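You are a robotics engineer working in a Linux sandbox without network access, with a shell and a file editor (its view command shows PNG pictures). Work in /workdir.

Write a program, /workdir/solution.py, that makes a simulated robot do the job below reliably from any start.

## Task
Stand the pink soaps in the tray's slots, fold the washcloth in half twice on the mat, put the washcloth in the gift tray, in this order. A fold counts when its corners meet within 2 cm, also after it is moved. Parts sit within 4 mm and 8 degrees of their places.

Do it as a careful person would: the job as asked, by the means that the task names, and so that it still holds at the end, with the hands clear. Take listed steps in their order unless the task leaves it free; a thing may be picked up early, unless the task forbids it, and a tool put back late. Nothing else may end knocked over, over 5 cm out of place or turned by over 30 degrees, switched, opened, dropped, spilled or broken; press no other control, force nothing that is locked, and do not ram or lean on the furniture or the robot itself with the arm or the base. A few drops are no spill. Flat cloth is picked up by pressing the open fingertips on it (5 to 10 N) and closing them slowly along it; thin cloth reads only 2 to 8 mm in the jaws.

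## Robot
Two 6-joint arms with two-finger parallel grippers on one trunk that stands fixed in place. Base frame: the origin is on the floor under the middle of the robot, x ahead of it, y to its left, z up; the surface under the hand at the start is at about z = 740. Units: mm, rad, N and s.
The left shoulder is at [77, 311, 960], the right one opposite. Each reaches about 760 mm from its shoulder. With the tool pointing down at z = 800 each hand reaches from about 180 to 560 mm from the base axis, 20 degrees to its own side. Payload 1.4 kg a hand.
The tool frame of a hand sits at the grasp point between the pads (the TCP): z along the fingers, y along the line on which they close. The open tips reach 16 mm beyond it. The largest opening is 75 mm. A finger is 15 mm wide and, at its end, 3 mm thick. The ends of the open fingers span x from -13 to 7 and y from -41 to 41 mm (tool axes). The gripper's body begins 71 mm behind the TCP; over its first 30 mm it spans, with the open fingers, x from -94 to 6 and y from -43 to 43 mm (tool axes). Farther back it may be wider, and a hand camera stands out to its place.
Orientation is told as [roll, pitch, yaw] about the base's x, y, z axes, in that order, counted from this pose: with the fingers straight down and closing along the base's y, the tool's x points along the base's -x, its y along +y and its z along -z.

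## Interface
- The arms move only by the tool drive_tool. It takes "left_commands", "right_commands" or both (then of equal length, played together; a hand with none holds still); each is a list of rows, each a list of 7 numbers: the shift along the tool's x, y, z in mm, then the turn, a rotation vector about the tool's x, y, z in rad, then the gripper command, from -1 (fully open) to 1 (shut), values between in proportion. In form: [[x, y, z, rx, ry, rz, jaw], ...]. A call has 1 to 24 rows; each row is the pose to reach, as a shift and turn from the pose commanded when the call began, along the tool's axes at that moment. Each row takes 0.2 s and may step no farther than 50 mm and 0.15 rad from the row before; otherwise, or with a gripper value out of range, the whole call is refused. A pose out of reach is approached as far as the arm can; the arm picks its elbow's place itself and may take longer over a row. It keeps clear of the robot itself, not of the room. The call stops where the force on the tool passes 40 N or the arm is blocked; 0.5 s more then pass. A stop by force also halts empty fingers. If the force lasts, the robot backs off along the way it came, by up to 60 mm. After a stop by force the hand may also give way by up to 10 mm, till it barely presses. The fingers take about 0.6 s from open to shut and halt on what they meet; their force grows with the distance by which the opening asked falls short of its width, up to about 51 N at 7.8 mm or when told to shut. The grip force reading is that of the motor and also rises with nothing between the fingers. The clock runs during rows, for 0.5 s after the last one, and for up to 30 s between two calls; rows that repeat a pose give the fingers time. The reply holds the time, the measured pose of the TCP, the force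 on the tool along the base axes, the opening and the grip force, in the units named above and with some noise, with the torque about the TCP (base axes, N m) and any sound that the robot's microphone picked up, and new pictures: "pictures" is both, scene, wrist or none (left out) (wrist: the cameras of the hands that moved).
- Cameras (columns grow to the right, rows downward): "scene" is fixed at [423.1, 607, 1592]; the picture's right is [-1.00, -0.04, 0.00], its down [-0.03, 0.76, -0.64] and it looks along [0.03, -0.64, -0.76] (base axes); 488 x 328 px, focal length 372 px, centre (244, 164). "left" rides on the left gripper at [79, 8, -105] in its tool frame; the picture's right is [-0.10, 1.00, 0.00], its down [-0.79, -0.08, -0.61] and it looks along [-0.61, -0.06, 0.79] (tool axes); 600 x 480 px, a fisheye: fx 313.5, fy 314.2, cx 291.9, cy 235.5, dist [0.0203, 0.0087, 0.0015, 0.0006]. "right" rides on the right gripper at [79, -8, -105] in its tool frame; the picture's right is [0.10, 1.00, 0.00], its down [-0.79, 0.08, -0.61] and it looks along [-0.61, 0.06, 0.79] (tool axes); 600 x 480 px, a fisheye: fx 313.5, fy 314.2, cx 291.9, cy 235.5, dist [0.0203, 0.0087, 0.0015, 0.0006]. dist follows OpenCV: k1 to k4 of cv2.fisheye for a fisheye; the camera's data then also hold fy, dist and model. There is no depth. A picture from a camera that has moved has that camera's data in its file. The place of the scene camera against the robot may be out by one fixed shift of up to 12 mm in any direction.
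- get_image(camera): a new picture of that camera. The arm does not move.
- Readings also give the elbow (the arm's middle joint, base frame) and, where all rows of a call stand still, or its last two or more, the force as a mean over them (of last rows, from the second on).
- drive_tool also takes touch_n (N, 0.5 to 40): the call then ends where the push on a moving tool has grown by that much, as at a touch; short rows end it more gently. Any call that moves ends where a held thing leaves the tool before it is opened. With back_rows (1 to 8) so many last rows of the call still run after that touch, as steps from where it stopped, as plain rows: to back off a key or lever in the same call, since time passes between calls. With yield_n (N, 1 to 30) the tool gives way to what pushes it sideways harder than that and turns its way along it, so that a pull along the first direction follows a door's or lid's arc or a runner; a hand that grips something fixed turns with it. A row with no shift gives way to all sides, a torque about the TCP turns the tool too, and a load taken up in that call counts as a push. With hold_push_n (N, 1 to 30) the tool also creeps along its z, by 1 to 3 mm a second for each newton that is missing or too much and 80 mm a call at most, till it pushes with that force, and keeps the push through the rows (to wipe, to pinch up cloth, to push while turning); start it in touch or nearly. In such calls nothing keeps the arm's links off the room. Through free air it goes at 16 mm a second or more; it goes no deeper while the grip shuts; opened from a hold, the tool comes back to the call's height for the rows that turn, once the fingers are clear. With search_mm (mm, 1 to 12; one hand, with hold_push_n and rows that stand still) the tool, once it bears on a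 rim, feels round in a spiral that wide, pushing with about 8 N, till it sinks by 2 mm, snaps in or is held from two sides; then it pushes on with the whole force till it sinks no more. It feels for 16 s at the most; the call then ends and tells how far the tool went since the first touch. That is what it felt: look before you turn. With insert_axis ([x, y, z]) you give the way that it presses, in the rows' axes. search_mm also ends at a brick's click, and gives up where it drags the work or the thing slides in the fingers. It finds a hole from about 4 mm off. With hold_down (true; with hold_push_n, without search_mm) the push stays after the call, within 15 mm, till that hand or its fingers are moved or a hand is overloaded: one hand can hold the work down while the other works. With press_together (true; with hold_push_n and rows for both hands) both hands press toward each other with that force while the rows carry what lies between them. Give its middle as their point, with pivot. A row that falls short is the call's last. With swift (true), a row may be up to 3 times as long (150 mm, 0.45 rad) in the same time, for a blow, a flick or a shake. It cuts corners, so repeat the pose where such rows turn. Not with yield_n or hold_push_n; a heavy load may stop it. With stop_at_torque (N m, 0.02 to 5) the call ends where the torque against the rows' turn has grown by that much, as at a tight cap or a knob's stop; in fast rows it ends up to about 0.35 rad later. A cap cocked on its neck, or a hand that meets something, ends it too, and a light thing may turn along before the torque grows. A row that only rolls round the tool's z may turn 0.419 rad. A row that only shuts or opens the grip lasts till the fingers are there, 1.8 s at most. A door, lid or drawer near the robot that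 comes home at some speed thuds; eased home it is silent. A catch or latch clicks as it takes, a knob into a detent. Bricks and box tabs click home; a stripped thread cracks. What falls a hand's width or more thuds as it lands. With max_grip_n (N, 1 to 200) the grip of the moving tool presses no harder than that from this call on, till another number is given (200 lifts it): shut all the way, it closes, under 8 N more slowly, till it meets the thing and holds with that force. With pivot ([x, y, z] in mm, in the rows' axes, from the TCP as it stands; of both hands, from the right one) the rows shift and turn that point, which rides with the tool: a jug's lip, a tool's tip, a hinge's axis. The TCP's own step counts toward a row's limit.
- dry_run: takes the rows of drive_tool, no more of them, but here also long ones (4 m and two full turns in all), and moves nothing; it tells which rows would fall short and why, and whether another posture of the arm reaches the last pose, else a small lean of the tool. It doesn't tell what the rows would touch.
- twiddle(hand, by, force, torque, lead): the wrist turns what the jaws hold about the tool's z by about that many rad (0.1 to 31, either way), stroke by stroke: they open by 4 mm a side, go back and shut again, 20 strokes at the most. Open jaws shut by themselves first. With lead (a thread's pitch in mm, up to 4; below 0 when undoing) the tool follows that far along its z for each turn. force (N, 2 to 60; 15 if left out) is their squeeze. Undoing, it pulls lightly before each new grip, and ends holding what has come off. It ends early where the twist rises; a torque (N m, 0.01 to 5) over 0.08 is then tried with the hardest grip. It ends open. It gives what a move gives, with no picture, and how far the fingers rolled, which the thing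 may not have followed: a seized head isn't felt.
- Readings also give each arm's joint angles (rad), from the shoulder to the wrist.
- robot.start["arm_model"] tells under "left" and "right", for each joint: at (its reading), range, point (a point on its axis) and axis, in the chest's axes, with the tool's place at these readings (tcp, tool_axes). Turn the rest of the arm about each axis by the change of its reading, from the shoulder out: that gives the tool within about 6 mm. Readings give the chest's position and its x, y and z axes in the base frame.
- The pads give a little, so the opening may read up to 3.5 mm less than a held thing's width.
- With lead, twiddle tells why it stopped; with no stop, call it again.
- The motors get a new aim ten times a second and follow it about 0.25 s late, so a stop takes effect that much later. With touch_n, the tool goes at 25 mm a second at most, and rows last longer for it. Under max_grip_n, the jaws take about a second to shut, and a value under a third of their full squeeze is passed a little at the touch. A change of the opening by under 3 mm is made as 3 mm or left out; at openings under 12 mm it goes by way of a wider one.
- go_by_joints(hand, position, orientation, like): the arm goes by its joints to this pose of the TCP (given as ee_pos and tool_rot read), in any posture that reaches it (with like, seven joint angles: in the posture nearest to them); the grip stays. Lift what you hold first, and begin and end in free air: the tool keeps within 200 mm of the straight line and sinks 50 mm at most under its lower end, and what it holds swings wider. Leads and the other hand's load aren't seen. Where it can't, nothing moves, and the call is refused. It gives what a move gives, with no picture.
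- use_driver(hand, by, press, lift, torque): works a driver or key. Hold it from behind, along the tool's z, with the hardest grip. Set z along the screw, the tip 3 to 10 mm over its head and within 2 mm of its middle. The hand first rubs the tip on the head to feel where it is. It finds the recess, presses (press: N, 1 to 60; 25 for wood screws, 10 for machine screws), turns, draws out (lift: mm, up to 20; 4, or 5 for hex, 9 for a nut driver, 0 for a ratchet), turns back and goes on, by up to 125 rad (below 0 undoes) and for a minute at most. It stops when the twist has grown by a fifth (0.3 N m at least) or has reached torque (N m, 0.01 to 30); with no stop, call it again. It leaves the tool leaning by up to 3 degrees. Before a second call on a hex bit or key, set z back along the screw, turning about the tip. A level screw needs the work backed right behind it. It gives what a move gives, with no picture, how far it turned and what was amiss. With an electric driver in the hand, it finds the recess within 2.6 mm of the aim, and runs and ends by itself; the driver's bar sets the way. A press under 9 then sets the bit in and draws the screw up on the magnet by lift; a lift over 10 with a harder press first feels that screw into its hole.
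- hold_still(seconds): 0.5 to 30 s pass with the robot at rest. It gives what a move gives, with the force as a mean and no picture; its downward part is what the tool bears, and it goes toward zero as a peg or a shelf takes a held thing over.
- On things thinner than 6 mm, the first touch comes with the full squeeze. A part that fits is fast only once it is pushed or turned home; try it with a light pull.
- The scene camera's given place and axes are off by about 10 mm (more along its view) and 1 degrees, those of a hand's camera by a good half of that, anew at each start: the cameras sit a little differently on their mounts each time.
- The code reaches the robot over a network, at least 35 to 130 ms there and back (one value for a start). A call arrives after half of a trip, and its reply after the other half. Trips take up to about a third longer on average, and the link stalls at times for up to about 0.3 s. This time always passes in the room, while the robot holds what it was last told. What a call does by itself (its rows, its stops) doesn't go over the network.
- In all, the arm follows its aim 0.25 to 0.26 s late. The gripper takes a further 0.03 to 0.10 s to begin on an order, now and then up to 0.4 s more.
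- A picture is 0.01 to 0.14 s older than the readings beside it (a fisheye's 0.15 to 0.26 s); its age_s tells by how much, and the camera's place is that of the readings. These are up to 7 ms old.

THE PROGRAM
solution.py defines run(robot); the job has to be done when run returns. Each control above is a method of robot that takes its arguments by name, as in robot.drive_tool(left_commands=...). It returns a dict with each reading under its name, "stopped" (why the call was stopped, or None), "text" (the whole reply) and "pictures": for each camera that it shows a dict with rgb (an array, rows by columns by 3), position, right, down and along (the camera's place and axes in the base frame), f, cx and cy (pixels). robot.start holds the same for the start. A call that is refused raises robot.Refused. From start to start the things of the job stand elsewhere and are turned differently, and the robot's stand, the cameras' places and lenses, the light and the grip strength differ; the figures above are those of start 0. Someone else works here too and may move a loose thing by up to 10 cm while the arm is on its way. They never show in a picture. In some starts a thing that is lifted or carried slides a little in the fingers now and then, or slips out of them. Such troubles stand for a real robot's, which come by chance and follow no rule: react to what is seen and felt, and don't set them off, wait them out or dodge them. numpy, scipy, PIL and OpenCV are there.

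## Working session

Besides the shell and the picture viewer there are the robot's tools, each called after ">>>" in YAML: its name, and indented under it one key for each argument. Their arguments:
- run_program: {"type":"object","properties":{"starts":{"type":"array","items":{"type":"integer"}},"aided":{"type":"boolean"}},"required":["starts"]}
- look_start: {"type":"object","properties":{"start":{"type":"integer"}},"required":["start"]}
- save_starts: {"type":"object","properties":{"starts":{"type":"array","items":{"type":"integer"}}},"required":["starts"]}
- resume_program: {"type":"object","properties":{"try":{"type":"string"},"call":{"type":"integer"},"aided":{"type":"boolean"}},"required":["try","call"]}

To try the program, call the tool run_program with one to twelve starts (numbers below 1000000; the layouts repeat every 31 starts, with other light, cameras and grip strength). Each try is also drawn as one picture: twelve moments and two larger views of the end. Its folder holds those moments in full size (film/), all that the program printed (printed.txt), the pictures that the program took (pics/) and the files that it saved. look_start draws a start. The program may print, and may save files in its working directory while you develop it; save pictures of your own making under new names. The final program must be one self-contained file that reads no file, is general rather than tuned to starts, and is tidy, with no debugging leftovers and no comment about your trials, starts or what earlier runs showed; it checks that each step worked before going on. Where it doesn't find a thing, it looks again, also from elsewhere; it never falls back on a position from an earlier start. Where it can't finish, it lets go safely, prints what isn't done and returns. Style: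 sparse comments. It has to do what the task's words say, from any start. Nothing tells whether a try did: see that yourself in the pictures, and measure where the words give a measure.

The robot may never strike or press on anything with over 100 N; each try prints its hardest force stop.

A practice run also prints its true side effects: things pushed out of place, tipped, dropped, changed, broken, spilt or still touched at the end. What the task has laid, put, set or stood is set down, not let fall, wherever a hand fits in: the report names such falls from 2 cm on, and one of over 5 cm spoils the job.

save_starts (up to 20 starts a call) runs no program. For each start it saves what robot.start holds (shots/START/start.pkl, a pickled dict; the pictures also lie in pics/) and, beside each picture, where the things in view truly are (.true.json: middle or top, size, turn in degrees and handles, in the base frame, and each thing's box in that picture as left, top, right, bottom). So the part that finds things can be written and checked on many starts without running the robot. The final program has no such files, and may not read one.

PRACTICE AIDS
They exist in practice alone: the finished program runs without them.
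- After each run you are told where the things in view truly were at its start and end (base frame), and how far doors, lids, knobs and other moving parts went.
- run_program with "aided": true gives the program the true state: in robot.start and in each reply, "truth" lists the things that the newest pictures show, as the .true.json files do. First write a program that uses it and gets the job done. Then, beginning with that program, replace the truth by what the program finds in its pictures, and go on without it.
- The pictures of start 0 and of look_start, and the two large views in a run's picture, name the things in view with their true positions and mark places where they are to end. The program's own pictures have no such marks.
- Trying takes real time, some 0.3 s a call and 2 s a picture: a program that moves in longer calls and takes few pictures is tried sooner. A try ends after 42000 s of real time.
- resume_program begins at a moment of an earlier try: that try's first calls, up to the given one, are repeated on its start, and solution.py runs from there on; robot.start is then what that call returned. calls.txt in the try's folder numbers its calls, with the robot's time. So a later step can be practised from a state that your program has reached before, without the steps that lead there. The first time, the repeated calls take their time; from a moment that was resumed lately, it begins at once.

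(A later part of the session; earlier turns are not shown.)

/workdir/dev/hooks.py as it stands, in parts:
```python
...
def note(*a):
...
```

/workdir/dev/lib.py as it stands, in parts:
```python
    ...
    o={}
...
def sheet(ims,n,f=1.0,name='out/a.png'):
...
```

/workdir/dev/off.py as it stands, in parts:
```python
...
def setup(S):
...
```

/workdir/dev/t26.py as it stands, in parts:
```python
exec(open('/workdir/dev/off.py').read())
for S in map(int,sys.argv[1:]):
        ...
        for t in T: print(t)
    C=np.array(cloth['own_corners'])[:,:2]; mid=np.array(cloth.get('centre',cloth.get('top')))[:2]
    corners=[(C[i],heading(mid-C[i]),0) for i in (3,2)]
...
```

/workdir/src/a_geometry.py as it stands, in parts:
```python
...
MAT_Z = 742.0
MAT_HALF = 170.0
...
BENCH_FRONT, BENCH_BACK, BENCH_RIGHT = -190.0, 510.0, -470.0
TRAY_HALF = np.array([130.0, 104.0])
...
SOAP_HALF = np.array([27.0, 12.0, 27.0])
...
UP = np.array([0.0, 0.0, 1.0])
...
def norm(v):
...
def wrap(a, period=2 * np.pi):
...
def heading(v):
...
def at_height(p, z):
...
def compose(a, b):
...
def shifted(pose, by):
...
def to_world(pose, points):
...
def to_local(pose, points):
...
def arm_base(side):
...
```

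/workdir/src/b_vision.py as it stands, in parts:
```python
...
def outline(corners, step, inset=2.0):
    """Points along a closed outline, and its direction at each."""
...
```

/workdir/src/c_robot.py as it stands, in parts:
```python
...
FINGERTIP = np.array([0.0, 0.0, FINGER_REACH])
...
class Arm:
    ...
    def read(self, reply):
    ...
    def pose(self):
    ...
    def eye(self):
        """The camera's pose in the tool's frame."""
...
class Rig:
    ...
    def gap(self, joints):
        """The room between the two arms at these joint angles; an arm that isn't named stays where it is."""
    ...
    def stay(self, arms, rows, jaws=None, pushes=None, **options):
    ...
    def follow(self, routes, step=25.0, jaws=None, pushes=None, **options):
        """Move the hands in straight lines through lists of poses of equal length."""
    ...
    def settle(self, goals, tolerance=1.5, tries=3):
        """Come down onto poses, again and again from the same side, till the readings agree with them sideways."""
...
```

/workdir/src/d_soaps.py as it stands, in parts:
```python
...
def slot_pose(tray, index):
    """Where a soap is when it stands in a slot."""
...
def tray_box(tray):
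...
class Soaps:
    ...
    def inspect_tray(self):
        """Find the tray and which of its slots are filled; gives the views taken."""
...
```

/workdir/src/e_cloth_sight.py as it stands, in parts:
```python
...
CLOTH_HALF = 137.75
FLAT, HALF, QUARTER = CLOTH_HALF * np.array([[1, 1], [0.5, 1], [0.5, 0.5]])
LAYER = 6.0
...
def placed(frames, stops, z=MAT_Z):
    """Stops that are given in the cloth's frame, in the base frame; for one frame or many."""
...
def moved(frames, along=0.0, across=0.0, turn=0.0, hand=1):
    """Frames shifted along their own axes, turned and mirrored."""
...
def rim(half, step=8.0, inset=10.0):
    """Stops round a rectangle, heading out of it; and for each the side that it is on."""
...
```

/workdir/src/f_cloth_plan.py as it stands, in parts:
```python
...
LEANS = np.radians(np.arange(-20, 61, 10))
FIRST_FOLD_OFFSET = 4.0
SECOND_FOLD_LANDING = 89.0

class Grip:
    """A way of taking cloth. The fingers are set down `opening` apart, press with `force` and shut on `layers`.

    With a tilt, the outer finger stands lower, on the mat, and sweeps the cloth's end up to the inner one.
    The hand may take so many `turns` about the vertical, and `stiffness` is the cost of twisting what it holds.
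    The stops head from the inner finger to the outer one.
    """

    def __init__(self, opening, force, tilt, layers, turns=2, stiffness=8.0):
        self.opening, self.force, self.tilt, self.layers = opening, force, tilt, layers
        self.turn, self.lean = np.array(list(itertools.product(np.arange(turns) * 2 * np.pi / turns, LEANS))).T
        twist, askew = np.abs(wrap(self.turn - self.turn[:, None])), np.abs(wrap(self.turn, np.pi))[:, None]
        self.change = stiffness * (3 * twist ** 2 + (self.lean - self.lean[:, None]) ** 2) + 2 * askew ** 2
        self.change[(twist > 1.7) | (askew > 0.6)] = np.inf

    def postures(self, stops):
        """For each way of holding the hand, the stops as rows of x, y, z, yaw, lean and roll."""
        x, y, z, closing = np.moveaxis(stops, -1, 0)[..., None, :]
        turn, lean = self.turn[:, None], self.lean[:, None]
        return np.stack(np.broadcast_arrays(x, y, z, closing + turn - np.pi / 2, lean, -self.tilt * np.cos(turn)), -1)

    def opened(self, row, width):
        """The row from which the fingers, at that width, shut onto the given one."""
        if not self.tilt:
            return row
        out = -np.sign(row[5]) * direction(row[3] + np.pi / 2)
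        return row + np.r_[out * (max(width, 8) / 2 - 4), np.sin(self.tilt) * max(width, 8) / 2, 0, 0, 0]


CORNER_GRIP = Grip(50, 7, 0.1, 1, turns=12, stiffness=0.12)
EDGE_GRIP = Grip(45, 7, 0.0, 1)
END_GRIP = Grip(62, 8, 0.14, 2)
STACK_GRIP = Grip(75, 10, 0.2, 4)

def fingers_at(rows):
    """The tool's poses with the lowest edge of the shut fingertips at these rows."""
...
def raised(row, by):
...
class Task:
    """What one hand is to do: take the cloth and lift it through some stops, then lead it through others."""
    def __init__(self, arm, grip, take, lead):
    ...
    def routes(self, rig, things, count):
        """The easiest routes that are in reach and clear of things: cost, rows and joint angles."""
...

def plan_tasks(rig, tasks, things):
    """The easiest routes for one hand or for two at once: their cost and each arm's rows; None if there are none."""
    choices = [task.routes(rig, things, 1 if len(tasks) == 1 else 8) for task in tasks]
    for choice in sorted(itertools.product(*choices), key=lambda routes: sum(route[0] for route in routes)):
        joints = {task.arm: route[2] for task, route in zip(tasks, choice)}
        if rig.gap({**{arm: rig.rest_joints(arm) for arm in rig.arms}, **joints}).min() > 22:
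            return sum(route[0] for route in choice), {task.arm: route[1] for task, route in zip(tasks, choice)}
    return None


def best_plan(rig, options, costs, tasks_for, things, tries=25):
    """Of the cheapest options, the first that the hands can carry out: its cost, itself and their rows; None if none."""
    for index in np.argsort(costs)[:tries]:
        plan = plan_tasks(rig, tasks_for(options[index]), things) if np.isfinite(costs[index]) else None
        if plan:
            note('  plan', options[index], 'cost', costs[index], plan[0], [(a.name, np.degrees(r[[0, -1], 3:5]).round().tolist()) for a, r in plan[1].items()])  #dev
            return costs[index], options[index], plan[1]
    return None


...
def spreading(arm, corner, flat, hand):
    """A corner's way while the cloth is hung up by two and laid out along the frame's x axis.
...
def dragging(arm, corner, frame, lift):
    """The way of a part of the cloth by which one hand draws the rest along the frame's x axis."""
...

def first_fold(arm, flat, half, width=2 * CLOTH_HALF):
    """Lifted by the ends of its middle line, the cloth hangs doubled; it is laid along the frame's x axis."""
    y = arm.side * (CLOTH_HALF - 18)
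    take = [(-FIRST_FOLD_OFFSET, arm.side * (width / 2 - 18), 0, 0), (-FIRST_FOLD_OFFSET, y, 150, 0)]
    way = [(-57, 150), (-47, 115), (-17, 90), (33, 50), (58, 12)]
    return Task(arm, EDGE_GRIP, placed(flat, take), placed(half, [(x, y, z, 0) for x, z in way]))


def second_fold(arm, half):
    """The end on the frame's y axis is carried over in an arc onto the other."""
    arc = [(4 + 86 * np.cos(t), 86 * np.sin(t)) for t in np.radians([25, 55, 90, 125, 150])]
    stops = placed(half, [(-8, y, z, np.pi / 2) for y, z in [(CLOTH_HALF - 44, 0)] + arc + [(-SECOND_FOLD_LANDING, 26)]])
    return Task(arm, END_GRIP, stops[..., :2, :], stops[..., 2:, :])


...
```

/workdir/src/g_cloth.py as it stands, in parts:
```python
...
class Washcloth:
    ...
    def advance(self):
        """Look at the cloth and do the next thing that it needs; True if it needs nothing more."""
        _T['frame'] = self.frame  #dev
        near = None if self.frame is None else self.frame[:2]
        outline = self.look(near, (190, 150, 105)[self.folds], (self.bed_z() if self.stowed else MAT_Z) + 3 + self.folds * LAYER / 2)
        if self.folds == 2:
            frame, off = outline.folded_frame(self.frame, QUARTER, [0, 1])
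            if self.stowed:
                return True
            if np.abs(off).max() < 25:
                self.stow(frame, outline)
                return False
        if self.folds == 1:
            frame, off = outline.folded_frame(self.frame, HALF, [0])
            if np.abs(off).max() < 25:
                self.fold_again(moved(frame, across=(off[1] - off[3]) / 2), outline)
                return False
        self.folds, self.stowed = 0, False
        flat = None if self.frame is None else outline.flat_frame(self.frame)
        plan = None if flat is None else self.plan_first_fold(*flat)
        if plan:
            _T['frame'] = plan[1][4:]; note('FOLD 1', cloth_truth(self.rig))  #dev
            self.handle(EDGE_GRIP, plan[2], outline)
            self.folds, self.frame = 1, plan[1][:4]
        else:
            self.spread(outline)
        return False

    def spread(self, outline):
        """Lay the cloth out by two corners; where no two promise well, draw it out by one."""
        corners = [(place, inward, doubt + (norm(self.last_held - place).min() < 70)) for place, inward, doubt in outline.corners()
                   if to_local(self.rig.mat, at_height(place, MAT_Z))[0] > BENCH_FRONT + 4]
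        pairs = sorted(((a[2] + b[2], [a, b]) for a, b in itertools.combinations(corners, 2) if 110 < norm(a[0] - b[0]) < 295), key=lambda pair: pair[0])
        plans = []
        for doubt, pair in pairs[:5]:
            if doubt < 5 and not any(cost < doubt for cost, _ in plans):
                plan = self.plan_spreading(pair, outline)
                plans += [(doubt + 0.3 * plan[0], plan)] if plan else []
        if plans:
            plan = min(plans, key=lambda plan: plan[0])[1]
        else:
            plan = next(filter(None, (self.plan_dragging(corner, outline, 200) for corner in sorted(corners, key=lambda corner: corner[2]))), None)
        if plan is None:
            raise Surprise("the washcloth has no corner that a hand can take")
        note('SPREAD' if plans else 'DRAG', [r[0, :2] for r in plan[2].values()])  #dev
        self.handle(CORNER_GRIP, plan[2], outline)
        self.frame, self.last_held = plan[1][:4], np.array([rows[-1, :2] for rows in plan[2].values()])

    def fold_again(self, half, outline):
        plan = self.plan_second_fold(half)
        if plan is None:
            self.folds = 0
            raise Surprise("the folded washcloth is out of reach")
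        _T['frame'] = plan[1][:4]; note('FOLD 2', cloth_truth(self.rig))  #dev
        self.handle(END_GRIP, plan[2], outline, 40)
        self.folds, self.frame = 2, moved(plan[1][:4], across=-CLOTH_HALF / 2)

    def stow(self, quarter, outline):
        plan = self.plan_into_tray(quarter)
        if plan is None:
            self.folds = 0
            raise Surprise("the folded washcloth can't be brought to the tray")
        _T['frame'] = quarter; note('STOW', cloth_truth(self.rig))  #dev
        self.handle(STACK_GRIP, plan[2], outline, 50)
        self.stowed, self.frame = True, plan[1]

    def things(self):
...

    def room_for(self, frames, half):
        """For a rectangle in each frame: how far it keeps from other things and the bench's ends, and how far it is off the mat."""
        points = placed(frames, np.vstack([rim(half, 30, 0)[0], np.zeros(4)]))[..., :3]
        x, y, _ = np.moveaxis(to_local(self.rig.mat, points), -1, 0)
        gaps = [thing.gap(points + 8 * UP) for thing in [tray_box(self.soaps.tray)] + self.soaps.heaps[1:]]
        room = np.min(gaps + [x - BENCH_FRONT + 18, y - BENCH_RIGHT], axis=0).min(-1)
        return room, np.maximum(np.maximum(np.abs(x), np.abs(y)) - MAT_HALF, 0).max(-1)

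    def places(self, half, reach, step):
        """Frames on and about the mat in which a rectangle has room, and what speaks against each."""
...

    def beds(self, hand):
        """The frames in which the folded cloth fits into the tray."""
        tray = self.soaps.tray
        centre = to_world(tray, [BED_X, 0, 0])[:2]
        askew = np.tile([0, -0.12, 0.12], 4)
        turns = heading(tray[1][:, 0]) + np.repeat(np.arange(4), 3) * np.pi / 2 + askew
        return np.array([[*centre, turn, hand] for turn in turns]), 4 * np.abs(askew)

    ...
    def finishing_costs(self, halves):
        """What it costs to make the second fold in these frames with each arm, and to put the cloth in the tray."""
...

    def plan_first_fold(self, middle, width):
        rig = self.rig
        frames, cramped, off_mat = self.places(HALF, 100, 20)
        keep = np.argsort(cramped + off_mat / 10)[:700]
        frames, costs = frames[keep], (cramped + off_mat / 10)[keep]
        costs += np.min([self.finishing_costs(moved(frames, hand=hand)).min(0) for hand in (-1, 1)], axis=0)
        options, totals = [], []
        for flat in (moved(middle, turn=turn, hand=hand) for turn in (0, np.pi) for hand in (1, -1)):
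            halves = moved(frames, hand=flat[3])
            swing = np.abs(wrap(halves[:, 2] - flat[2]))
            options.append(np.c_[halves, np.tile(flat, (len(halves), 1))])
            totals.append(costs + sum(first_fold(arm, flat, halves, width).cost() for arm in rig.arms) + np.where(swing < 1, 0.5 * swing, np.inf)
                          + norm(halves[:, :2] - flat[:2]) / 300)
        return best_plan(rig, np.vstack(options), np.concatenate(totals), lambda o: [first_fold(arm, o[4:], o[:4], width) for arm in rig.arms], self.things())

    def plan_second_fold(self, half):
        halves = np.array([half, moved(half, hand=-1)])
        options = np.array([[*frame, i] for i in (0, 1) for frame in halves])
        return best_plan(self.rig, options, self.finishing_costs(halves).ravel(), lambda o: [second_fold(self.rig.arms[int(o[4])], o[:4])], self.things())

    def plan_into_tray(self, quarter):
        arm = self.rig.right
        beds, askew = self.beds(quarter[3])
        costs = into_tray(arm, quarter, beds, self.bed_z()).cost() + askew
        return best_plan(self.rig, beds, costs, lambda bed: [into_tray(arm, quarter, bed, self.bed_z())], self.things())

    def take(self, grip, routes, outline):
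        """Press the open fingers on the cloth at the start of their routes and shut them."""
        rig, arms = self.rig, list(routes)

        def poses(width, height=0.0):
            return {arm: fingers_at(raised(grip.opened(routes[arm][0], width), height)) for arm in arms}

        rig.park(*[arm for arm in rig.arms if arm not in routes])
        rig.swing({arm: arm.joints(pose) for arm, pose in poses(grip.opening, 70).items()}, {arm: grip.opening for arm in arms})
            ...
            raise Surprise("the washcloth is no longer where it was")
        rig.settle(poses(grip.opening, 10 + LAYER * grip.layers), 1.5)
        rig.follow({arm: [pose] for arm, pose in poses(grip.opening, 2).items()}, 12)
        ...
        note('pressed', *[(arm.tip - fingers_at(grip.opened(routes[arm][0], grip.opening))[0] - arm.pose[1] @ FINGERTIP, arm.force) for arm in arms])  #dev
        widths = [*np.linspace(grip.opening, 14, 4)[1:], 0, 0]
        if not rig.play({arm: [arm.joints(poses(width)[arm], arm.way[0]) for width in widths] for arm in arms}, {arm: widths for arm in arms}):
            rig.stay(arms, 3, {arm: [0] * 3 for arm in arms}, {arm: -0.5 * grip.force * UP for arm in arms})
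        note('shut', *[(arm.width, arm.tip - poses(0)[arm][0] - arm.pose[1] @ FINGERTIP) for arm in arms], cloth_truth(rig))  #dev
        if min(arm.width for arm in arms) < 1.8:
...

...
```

View /workdir/out/a.png

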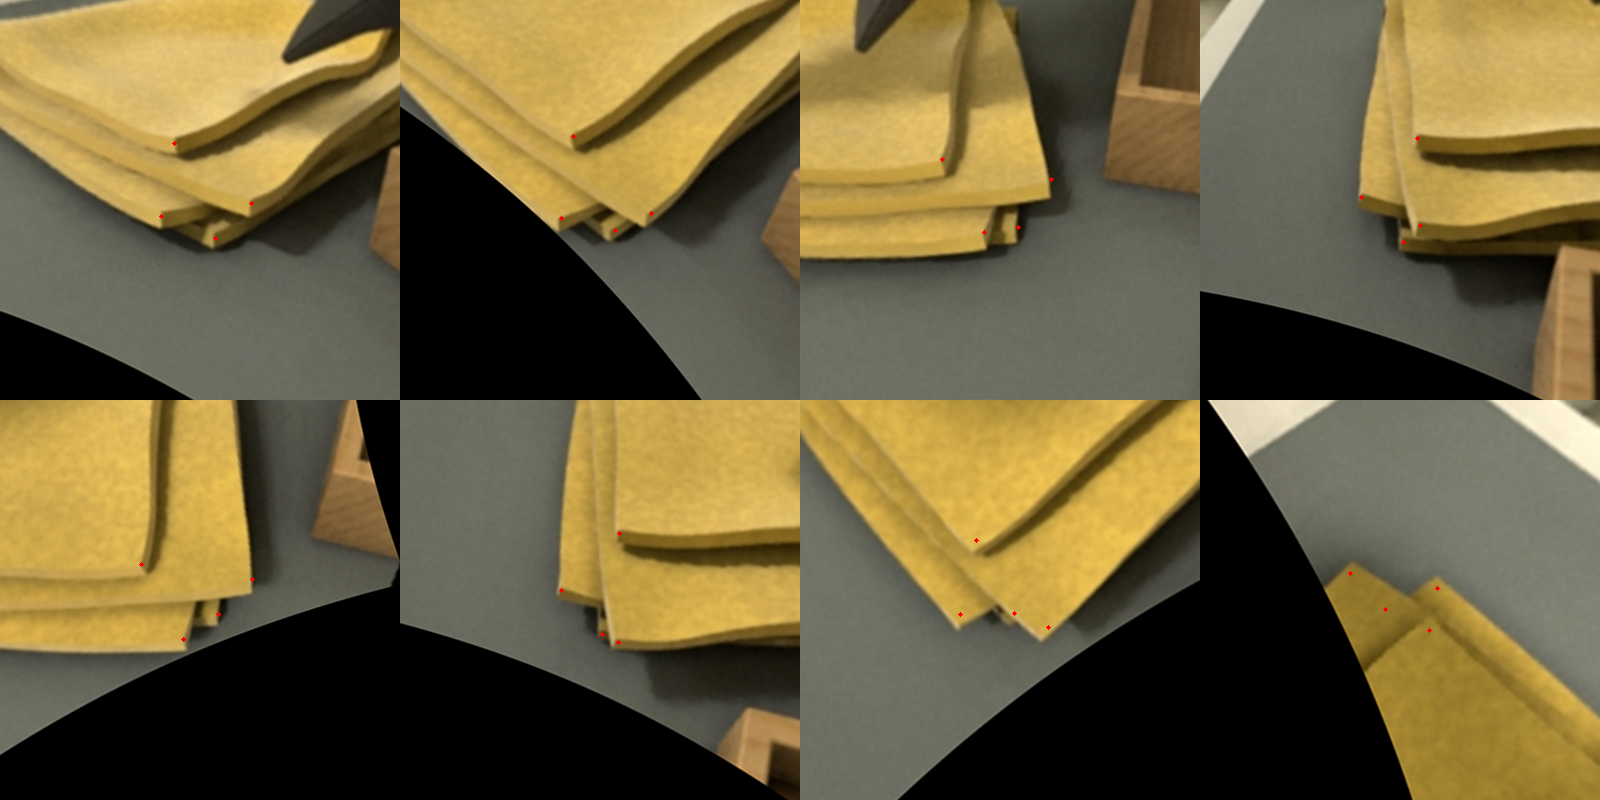

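```bash
cd /workdir
cat > dev/t30.py <<'E'
exec(open('/workdir/dev/off.py').read())
# plot layouts: mat, tray, bar, bases, true corners
ims=[]
for S in map(int,sys.argv[1:]):
    rig,w,cloth,T=setup(S); im=np.full((400,400,3),255,np.uint8)
    P=lambda p: np.int32(np.c_[160-np.atleast_2d(p)[:,1]*0.32,350-np.atleast_2d(p)[:,0]*0.32])
    def rect(pose,h,c): cv2.polylines(im,[P(to_world(pose,np.array([[1,1,0],[1,-1,0],[-1,-1,0],[-1,1,0]])*[h[0],h[1],0]))],True,c,1)
    rect(rig.mat,(170,170),(100,100,100)); rect(w.soaps.tray,TRAY_HALF,(0,80,160)); rect(compose(rig.mat,(np.array([160,200,0]),np.eye(3))),(350,670),(0,0,0))
    for i in range(4): rect(slot_pose(w.soaps.tray,i),SOAP_HALF,(150,0,255))
    for b in w.soaps.heaps[1:]: rect(b.pose,b.half,(0,160,0))
    for s in (1,-1):
        c=tuple(map(int,P(arm_base(s))[0])); cv2.circle(im,c,4,(255,0,0),-1); cv2.circle(im,c,int(610*.32),(255,200,200),1)
    for i,c in enumerate(cloth['own_corners']): cv2.putText(im,str(i),tuple(map(int,P(np.array(c))[0]+[-4,4])),0,0.4,(0,150,200),1)
    cv2.putText(im,str(S),(5,20),0,0.7,(0,0,255),2); ims.append(im)
sheet(ims,4)
E
python3 dev/t30.py 4 7 9 10 11 16 24 26; python3 dev/t26.py 4 7 9 10 11 16 24 26 2>&1 | cut -c1-200
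```

```text
== 4 [ 423. -338.  742.] -45.0 tray [ 195. -584.  740. -135.] [ 507. -284.  326. -259.]
 spread False 2.4424993991851807
== 7 [488. -90. 742.] 4.770832022195275e-15 tray [ 449. -356.  740.   75.] [ 361.   46.  288. -112.]
  plan [468.   -10.     3.14  -1.     1.  ] cost 2.67 1.27 [('left', [[5.0, 10.0], [15.0, 50.0]]), ('right', [[-76.0, -20.0], [-15.0, 50.0]])]
 spread True 2.6262080669403076
  plan [508. -50.   0.   1. 468. -10.   0.   1.] cost 2.88 0.61 [('left', [[-90.0, 40.0], [-90.0, 40.0]]), ('right', [[90.0, 20.0], [90.0, 20.0]])]
 fold1 True 1.0497586727142334
  plan [508. -50.   0.   1.   1.] cost 0.30 0.49 [('right', [[-0.0, 40.0], [0.0, 40.0]])]
 fold2 True 0.013100862503051758
  plan [ 440.2  -388.84    4.45    1.  ] cost 0.03 0.03 [('right', [[0.0, 10.0], [-105.0, 10.0]])]
 tray True 0.009368896484375
== 9 [488.  10. 742.] 3.776908684237926e-15 tray [ 561. -225.  740.   -8.] [446. 162. 321.  30.]
  plan [468.  90.   0.   1.   1.] cost 2.35 0.94 [('left', [[-2.0, 0.0], [105.0, -20.0]]), ('right', [[87.0, 10.0], [45.0, 30.0]])]
 spread True 1.2966132164001465
  plan [468.  50.   0.   1. 468.  90.   0.   1.] cost 2.86 0.15 [('left', [[-90.0, 10.0], [-90.0, 10.0]]), ('right', [[90.0, 20.0], [90.0, 20.0]])]
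 fold1 True 1.0463294982910156
  plan [468.  50.   0.   1.   0.] cost 0.06 0.03 [('left', [[0.0, 10.0], [0.0, 10.0]])]
 fold2 True 0.017351150512695312
 tray False 0.2589986324310303
== 10 [438. -40. 742.] 5.565970692561154e-15 tray [ 421. -287.  740.  -84.] [429.  93. 305. -41.]
  plan [418.    40.     1.57  -1.     1.  ] cost 2.11 1.04 [('left', [[-2.0, 0.0], [-45.0, 50.0]]), ('right', [[88.0, 10.0], [75.0, 30.0]])]
 spread True 1.1748316287994385
 fold1 False 4.14941668510437
== 11 [388. -40. 742.] -4.770832022195275e-15 tray [ 612. -166.  740.  -74.] [346. 112. 221. -20.]
  plan [388.   100.     1.83  -1.     1.  ] cost 4.47 0.87 [('left', [[-2.0, 0.0], [-30.0, 40.0]]), ('right', [[87.0, 10.0], [90.0, 30.0]])]
 spread True 0.872882604598999
 fold1 False 3.621812343597412
== 16 [388. -40. 742.] -4.770832022195275e-15 tray [ 455. -348.  740. -170.] [418.  95. 286.   6.]
  plan [368.   -20.     1.57  -1.     1.  ] cost 0.88 1.73 [('left', [[-5.0, 10.0], [-45.0, 50.0]]), ('right', [[73.0, 30.0], [75.0, 30.0]])]
 spread True 1.452970266342163
 fold1 False 3.534315347671509
== 24 [438. -40. 742.] 5.565970692561154e-15 tray [ 516. -244.  740.   -2.] [395. 126. 268.  -1.]
  plan [418.    40.     3.14  -1.     1.  ] cost 3.07 2.43 [('left', [[-2.0, 10.0], [45.0, 50.0]]), ('right', [[85.0, 20.0], [75.0, 50.0]])]
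 spread True 2.206298828125
  plan [398.   -0.    5.5   1.  418.   40.    0.    1. ] cost 4.20 0.47 [('left', [[-90.0, 0.0], [-135.0, -10.0]]), ('right', [[90.0, 10.0], [45.0, 10.0]])]
 fold1 True 1.002403974533081
  plan [398.   -0.    5.5   1.    0. ] cost 0.03 0.03 [('left', [[-45.0, 10.0], [-45.0, 10.0]])]
 fold2 True 0.015454292297363281
  plan [ 482.02 -242.81    4.68    1.  ] cost 0.00 0.00 [('right', [[135.0, 0.0], [88.0, 0.0]])]
 tray True 0.012026071548461914
== 26 [488.  10. 742.] 3.776908684237926e-15 tray [ 494. -243.  740. -122.] [391. 166. 293.  22.]
  plan [468. 110.   0.   1.   1.] cost 2.83 1.45 [('left', [[-2.0, 0.0], [105.0, -20.0]]), ('right', [[92.0, 20.0], [45.0, 30.0]])]
 spread True 1.353606939315796
  plan [428.    30.     5.76   1.   468.   110.     0.     1.  ] cost 4.52 0.35 [('left', [[-90.0, 0.0], [-120.0, 0.0]]), ('right', [[90.0, 20.0], [60.0, 20.0]])]
 fold1 True 1.1398088932037354
  plan [428.    30.     5.76   1.     0.  ] cost 0.06 0.03 [('left', [[-30.0, 10.0], [-30.0, 10.0]])]
 fold2 True 0.01326751708984375
  plan [ 512.02 -214.17   -0.56    1.  ] cost 0.03 0.03 [('right', [[-30.0, 10.0], [-32.0, 10.0]])]
 tray True 0.010574579238891602
```

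View /workdir/out/a.png

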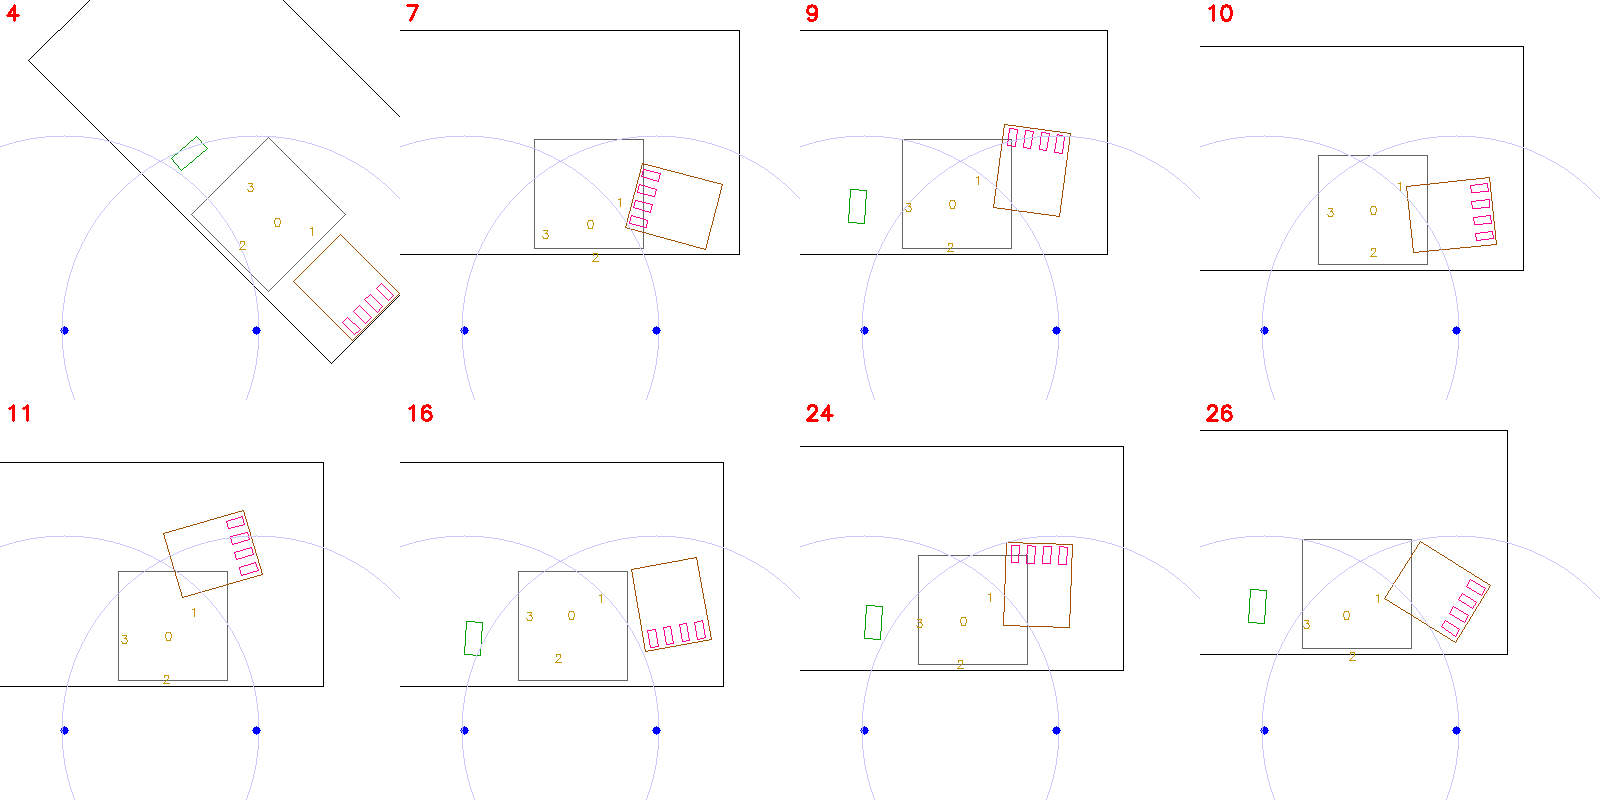

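```bash
cd /workdir && python3 - <<'E'
s=open('src/f_cloth_plan.py').read()
s=s.replace("FIRST_FOLD_OFFSET = 4.0\n","FIRST_FOLD_OFFSET = 7.5\nFIRST_FOLD_SKEW = 2.2\n")
a=s.index("def first_fold("); b=s.index("def second_fold(")
s=s[:a]+'''def first_fold(arm, flat, half, width=2 * CLOTH_HALF, end=0):
    """Lifted by the ends of its middle line, the cloth hangs doubled; it is laid along the frame's x axis.

    The inner layer creeps out in the second fold, so the line is skewed to leave it short at the end that is carried then.
    """
    x, y = FIRST_FOLD_SKEW * end * arm.side - FIRST_FOLD_OFFSET, arm.side * (CLOTH_HALF - 18)
    take = placed(flat, [(x, arm.side * (width / 2 - 18), 0, 0), (x, y, 150, 0)])
    way = [(-60, 150), (-50, 115), (-20, 90), (30, 50), (54, 12)]
    return Task(arm, EDGE_GRIP, take, placed(half, [(along, y, z, 0) for along, z in way]))


'''+s[b:]
s=s.replace('''def plan_tasks(rig''','''def joint_cost(tasks):
    """The cost of two hands' tasks, with what it costs where one hand is in the other arm's way."""
    cost = sum(task.cost() for task in tasks)
    for mine, other in (tasks, tasks[::-1]):
        base = arm_base(other.arm.side)[:2]
        for rows in ("take", "lead"):
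            hand, reach = (getattr(task, rows)[..., 0, :, :2] - base for task in (mine, other))
            along = np.clip((hand * reach).sum(-1) / (reach * reach).sum(-1), 0, 1)
            cost = cost + np.maximum(190 - norm(hand - along[..., None] * reach).min(-1), 0) / 40
    return cost


def plan_tasks(rig''')
s=s.replace('''    def __init__(self, opening, force, tilt, layers, turns=2, stiffness=8.0):
        self.opening, self.force, self.tilt, self.layers = opening, force, tilt, layers
''','''    def __init__(self, opening, force, tilt, layers, tolerance, turns=2, stiffness=8.0):
        self.opening, self.force, self.tilt, self.layers, self.tolerance = opening, force, tilt, layers, tolerance
''')
s=s.replace("Grip(50, 7, 0.1, 1, turns","Grip(50, 7, 0.1, 1, 6, turns").replace("Grip(45, 7, 0.0, 1)","Grip(45, 7, 0.0, 1, 1.0)").replace("Grip(62, 8, 0.14, 2)","Grip(62, 8, 0.14, 2, 1.5)").replace("Grip(75, 10, 0.2, 4)","Grip(75, 10, 0.2, 4, 4)")
s=s.replace("The fingers are set down `opening` apart, press with `force` and shut on `layers`.","The fingers are set down `opening` apart within a `tolerance`, press with `force` and shut on `layers`.")
open('src/f_cloth_plan.py','w').write(s)

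s=open('src/g_cloth.py').read()
a=s.index("    def room_for("); b=s.index("    def beds(")
s=s[:a]+'''    def places(self, half, elbow_room, reach):
        """Frames on and about the mat in which a rectangle has room; how cramped it is in each, and how far off the mat."""
        rig, span = self.rig, np.arange(-reach, reach + 1, 20)
        x, y, turn = np.array(list(itertools.product(span, span, np.arange(24) * np.pi / 12))).T
        frames = np.c_[to_world(rig.mat, np.c_[x, y, 0 * x])[:, :2], turn + heading(rig.mat[1][:, 0]), np.ones(len(x))]
        x, y, _ = np.moveaxis(to_local(rig.mat, placed(frames, rim(half, 300, 0)[0])[..., :3]), -1, 0)
        off_mat = np.maximum(np.maximum(np.abs(x), np.abs(y)) - MAT_HALF, 0).max(-1)
        points = placed(frames, np.vstack([rim(half + elbow_room, 30, 0)[0], np.zeros(4)]), MAT_Z + 8)[..., :3]
        gaps = [thing.gap(points).min(-1) for thing in [tray_box(self.soaps.tray)] + self.soaps.heaps[1:]]
        room = np.min(gaps + [x.min(-1) - BENCH_FRONT + 5, y.min(-1) - BENCH_RIGHT], axis=0)
        return frames[room > 5], np.maximum(25 - room[room > 5], 0) / 12, off_mat[room > 5]

    def flat_places(self):
        """The best frames to lay the cloth out in for the first fold, and their costs."""
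        frames, cramped, off_mat = self.places(FLAT, np.array([15, 20]), 160)
        frames, costs = cheapest(1200, frames, cramped + off_mat / 50)
        frames, costs = np.vstack([frames, moved(frames, hand=-1)]), np.tile(costs, 2)
        return cheapest(300, frames, costs + joint_cost([first_fold(arm, frames, frames) for arm in self.rig.arms]))

    def plan_spreading(self, corners, outline, frames, costs):
        """Lay the cloth out by two corners in one of some frames."""
        def tasks(flat, order):
            pair = corners[::order]
            hand = np.sign(wrap(heading(outline.centre - pair[1][0]) - heading(pair[0][0] - pair[1][0])))
            return [spreading(arm, corner, flat, hand) for arm, corner in zip(self.rig.arms, pair)]

        options, totals = [], []
        for order in (1, -1):
            edge = heading(order * (corners[0][0] - corners[1][0]))
            swing = np.abs(wrap(edge - frames[:, 2] - frames[:, 3] * np.pi / 2))
            options.append(np.c_[frames, np.full(len(frames), order)])
            totals.append(costs + joint_cost(tasks(frames, order)) + np.where(swing < 2, 0.2 * swing, np.inf))
        return best_plan(self.rig, np.vstack(options), np.concatenate(totals), lambda o: tasks(o[:4], int(o[4])), self.things())

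    def plan_dragging(self, corner, outline, goal, lift):
        """Draw the cloth by one corner till it lies about a goal."""
        frames, cramped, _ = self.places(np.array([150, 90]), 15, 160)
        away = np.abs(wrap(frames[:, 2] - heading(corner[0] - outline.centre)))
        frames, costs = cheapest(300, frames, cramped + norm(frames[:, :2] - goal) / 40 + 0.6 * away + self.random.uniform(0, 0.5, len(frames)))
        options = np.vstack([np.c_[frames, np.full(len(frames), i)] for i in (0, 1)])
        costs = np.concatenate([costs + dragging(arm, corner, frames, lift).cost() for arm in self.rig.arms])
        return best_plan(self.rig, options, costs, lambda o: [dragging(self.rig.arms[int(o[4])], corner, o[:4], lift)], self.things())

'''+s[b:]
a=s.index("    def plan_first_fold("); b=s.index("    def plan_into_tray(")
s=s[:a]+'''    def plan_first_fold(self, middle, width):
        """The options are the frame to lay the cloth in, the one to take it in and the end to carry afterwards."""
        def tasks(half, flat, end):
            return [first_fold(arm, flat, half, width, end) for arm in self.rig.arms]

        frames, cramped, off_mat = self.places(HALF, np.array([10, 32]), 120)
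        frames, costs = cheapest(900, frames, cramped + off_mat / 20 + norm(frames[:, :2] - middle[:2]) / 300)
        finish = {hand: self.finishing_costs(moved(frames, hand=hand)).min(0) for hand in (1, -1)}
        options, totals = [], []
        for turn, hand in itertools.product((0, np.pi), (1, -1)):
            flat, halves = moved(middle, turn=turn, hand=hand * middle[3]), moved(frames, hand=hand)
            swing = np.abs(wrap(halves[:, 2] - flat[2]))
            cost = costs + joint_cost(tasks(halves, flat, 0)) + np.where(swing < 1, 0.5 * swing, np.inf)
            for end in (1, -1):
                options.append(np.c_[halves, np.tile([*flat, end], (len(halves), 1))])
                totals.append(cost + finish[hand * end])
        return best_plan(self.rig, np.vstack(options), np.concatenate(totals), lambda o: tasks(o[:4], o[4:8], o[8]), self.things())

    def plan_second_fold(self, half):
        return best_plan(self.rig, self.rig.arms, self.finishing_costs(half[None]).ravel(), lambda arm: [second_fold(arm, half)], self.things())

'''+s[b:]
s=s.replace("_T['frame'] = plan[1][4:]; note('FOLD 1'","_T['frame'] = plan[1][4:8]; note('FOLD 1', plan[1][8]")
s=s.replace("self.folds, self.frame = 1, plan[1][:4]","self.folds, self.frame = 1, moved(plan[1][:4], hand=plan[1][8])")
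s=s.replace("_T['frame'] = plan[1][:4]; note('FOLD 2'","_T['frame'] = half; note('FOLD 2'").replace("moved(plan[1][:4], across=-CLOTH_HALF / 2)","moved(half, across=-CLOTH_HALF / 2)")
s=s.replace('''        plans = []
        for doubt, pair in pairs[:5]:''','''        plans, (frames, costs) = [], self.flat_places()
        for doubt, pair in pairs[:5]:''').replace("self.plan_spreading(pair, outline)","self.plan_spreading(pair, outline, frames, costs - costs[0])").replace("self.plan_dragging(corner, outline, 200)","self.plan_dragging(corner, outline, frames[0, :2], 200)")
a=s.index("        rig.settle(poses(grip.opening, 10"); b=s.index("        widths = ")
s=s[:a]+'''        for attempt in range(3):
            rig.settle(poses(grip.opening, 10 + LAYER * grip.layers), grip.tolerance)
            rig.follow({arm: [pose] for arm, pose in poses(grip.opening, 2).items()}, 12)
            low = {arm: arm.tip for arm in arms}  #dev
            rig.stay(arms, 2, pushes={arm: -grip.force * UP for arm in arms}, max_grip_n=200)
            slides = {arm: at_height(arm.tip - to_world(pose, FINGERTIP) + offsets[arm], 0) for arm, pose in poses(grip.opening).items()}
            note('pressed', *[(slides[arm][:2], (arm.tip - low[arm]), arm.force[2]) for arm in arms])  #dev
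            if attempt == 2 or max(map(norm, slides.values())) < grip.tolerance:
                break
            rig.follow({arm: [pose] for arm, pose in poses(grip.opening, 8 + LAYER * grip.layers).items()}, 12, pushes={arm: np.zeros(3) for arm in arms})
            offsets = {arm: offsets[arm] - (0.9, 0.6)[attempt] * slides[arm] for arm in arms}
'''+s[b:]
s=s.replace('''            return {arm: fingers_at(raised(grip.opened(routes[arm][0], width), height)) for arm in arms}
''','''            return {arm: shifted(fingers_at(grip.opened(routes[arm][0], width)), offsets[arm] + height * UP) for arm in arms}
''').replace('''        rig, arms = self.rig, list(routes)
''','''        rig, arms = self.rig, list(routes)
        offsets = {arm: np.zeros(3) for arm in arms}
''').replace("poses(0)[arm][0] - arm.pose[1] @ FINGERTIP) for arm","poses(0)[arm][0] + offsets[arm] - arm.pose[1] @ FINGERTIP) for arm")
s=s.replace('''        plan = self.plan_into_tray(quarter)
''','''        self.soaps.inspect_tray()
        plan = self.plan_into_tray(quarter)
''')
open('src/g_cloth.py','w').write(s)
s=open('src/f_cloth_plan.py').read()
s=s.replace('''def best_plan(''','''def cheapest(count, options, costs):
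    order = np.argsort(costs)[:count]
    return options[order], costs[order]


def best_plan(''').replace("note('  plan', options[index],","note('  plan', getattr(options[index], 'name', options[index]),")
open('src/f_cloth_plan.py','w').write(s)
E
cat > dev/t26.py <<'E'
exec(open('/workdir/dev/off.py').read())
V='-v' in sys.argv
if not V: note=lambda *a:None
for S in map(int,[a for a in sys.argv[1:] if a!='-v']):
    rig,w,cloth,T=setup(S); t=time.time()
    C=np.array(cloth['own_corners'])[:,:2]; mid=np.array(cloth.get('centre',cloth.get('top')))[:2]
    corners=[(C[i],heading(mid-C[i]),0) for i in (3,2)]; O=type('O',(),{'centre':mid})
    def loc(f): return np.r_[to_local(rig.mat,at_height(f,0))[:2],np.degrees(wrap(f[2]-heading(rig.mat[1][:,0]))),f[3]].round().astype(int).tolist()
    fr,co=w.flat_places(); out=[S,'best',loc(fr[0]),round(co[0],1)]
    p=w.plan_spreading(corners,O,fr,co)
    if not p:
        p=w.plan_dragging(corners[0],O,fr[0,:2],200); out+=['DRAG',p and loc(p[1])]; flat=fr[0]
    else: flat=p[1][:4]; out+=['spread',loc(flat),round(p[0],1)]
    p=w.plan_first_fold(flat,270); out+=['f1',p and (loc(p[1]),int(p[1][8]),round(float(p[0]),1))]
    if p:
        half=moved(p[1][:4],hand=p[1][8]); p=w.plan_second_fold(half); out+=['f2',p and (p[1].name[0],round(float(p[0]),1))]
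        p=w.plan_into_tray(moved(half,across=-CLOTH_HALF/2)); out+=['tray',p and round(p[0],1)]
    print(*out,'%.0fs'%(time.time()-t))
E
(python3 dev/t26.py $(seq 0 2 30) > out/p0.txt 2>&1 & python3 dev/t26.py $(seq 1 2 29) > out/p1.txt 2>&1; wait); cat out/p0.txt out/p1.txt | sort -n | tr -d ','
```

```text
0 best [-20 60 0 1] 0.8 spread [-40 40 0 1] 5.3 f1 ([-60 60 0 1] 1 2.0) f2 ('l' 0.1) tray 0.0 3s
1 best [0 60 15 1] 1.3 spread [-20 80 -180 -1] 5.2 f1 ([-60 20 0 1] 1 0.4) f2 ('l' 0.1) tray 0.1 3s
2 best [20 40 0 1] 0.2 spread [-20 40 0 1] 4.3 f1 ([-20 40 0 1] 1 1.2) f2 ('l' 0.0) tray 0.0 3s
3 best [-20 100 0 1] 1.7 spread [-20 100 0 1] 5.9 f1 ([-100 40 0 1] 1 1.7) f2 ('l' 0.1) tray 0.1 3s
4 best [20 40 60 1] 2.0 DRAG [20 40 90 1] f1 ([0 40 60 1] -1 1.0) f2 ('r' 0.0) tray 0.0 5s
5 best [-20 40 0 1] 0.3 spread [-20 60 0 1] 4.4 f1 ([-20 40 0 1] 1 0.7) f2 ('l' 0.1) tray 0.0 3s
6 best [-20 80 0 1] 1.2 spread [-20 80 0 1] 5.4 f1 ([-80 20 0 1] -1 0.6) f2 ('r' 0.1) tray 0.1 3s
7 best [-20 80 0 1] 1.2 spread [-40 60 -180 -1] 5.9 f1 ([-80 80 0 1] 1 2.6) f2 ('l' 0.0) tray 0.0 5s
8 best [0 80 75 1] 2.2 DRAG [0 80 90 1] f1 ([0 40 60 1] -1 0.6) f2 ('r' 0.0) tray 0.0 6s
9 best [-20 80 0 1] 1.1 spread [-20 80 0 1] 4.9 f1 ([-40 80 0 1] 1 2.6) f2 ('l' 0.0) tray 0.0 3s
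10 best [-20 80 0 1] 1.0 spread [-20 80 -180 -1] 5.1 f1 ([-80 80 0 1] 1 2.6) f2 ('l' 0.0) tray 0.0 3s
11 best [0 140 15 1] 2.9 spread [0 140 15 1] 6.7 f1 ([-40 20 15 1] 1 0.9) f2 ('l' 0.3) tray 0.3 3s
12 best [20 100 0 1] 1.5 spread [20 100 0 1] 4.5 f1 ([-20 20 -45 1] 1 1.3) f2 ('l' 0.0) tray 0.0 3s
13 best [-20 60 0 1] 0.8 spread [-40 40 0 1] 5.1 f1 ([-80 20 0 1] 1 0.3) f2 ('l' 0.1) tray 0.0 3s
14 best [20 100 0 1] 1.5 spread [60 100 0 1] 5.2 f1 ([-20 20 -45 1] 1 0.9) f2 ('l' 0.0) tray 0.0 3s
15 best [-40 60 0 1] 1.3 spread [-20 100 -180 -1] 5.6 f1 ([-40 0 0 1] -1 0.6) f2 ('r' 0.3) tray 0.3 3s
16 best [-20 20 0 1] 0.0 spread [0 0 0 1] 5.1 f1 ([0 0 0 1] 1 0.1) f2 ('l' 0.0) tray 0.0 3s
17 best [-20 0 0 1] 0.0 spread [0 0 0 1] 4.0 f1 ([0 0 0 1] 1 0.0) f2 ('l' 0.0) tray 0.0 3s
18 best [-20 60 0 1] 0.6 spread [-20 60 -180 -1] 4.6 f1 ([-80 20 0 1] 1 0.3) f2 ('l' 0.0) tray 0.0 3s
19 best [-20 80 0 1] 1.1 spread [-20 100 0 1] 5.7 f1 ([-100 20 0 1] -1 0.8) f2 ('r' 0.3) tray 0.3 3s
20 best [-20 100 0 1] 1.8 spread [-20 100 0 1] 5.4 f1 ([-40 40 -30 1] 1 2.2) f2 ('l' 0.1) tray 0.0 3s
21 best [20 80 75 1] 3.6 DRAG [20 80 90 1] f1 ([0 40 60 1] -1 1.6) f2 ('r' 0.0) tray 0.0 5s
22 best [0 80 75 1] 2.2 DRAG [20 100 90 1] f1 ([0 40 60 1] -1 0.6) f2 ('r' 0.0) tray 0.0 6s
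23 best [-20 20 0 1] 0.0 spread [-20 20 0 1] 3.3 f1 ([-20 20 0 1] 1 0.1) f2 ('l' 0.0) tray 0.0 3s
24 best [0 100 0 1] 1.5 spread [20 100 0 1] 5.8 f1 ([-40 40 -45 1] 1 3.6) f2 ('l' 0.0) tray 0.0 2s
25 best [-20 80 0 1] 1.0 spread [-20 80 -180 -1] 4.1 f1 ([-20 60 -45 1] 1 3.0) f2 ('l' 0.0) tray 0.0 3s
26 best [-20 100 0 1] 1.8 spread [-20 100 0 1] 5.7 f1 ([-60 20 -30 1] 1 3.3) f2 ('l' 0.1) tray 0.0 3s
27 best [0 0 -15 1] 0.0 spread [0 0 -15 1] 2.8 f1 ([0 0 -15 1] 1 0.0) f2 ('l' 0.0) tray 0.0 3s
28 best [-20 60 0 1] 0.6 spread [-20 80 0 1] 3.1 f1 ([-20 20 -45 1] 1 1.4) f2 ('l' 0.0) tray 0.0 3s
29 best [-20 20 0 1] 0.2 spread [-20 60 0 1] 3.3 f1 ([-20 20 0 1] 1 0.3) f2 ('l' 0.1) tray 0.0 5s
30 best [-20 40 0 1] 0.3 spread [-20 40 0 1] 4.5 f1 ([-20 40 0 1] 1 0.7) f2 ('r' 0.2) tray 0.0 3s
```

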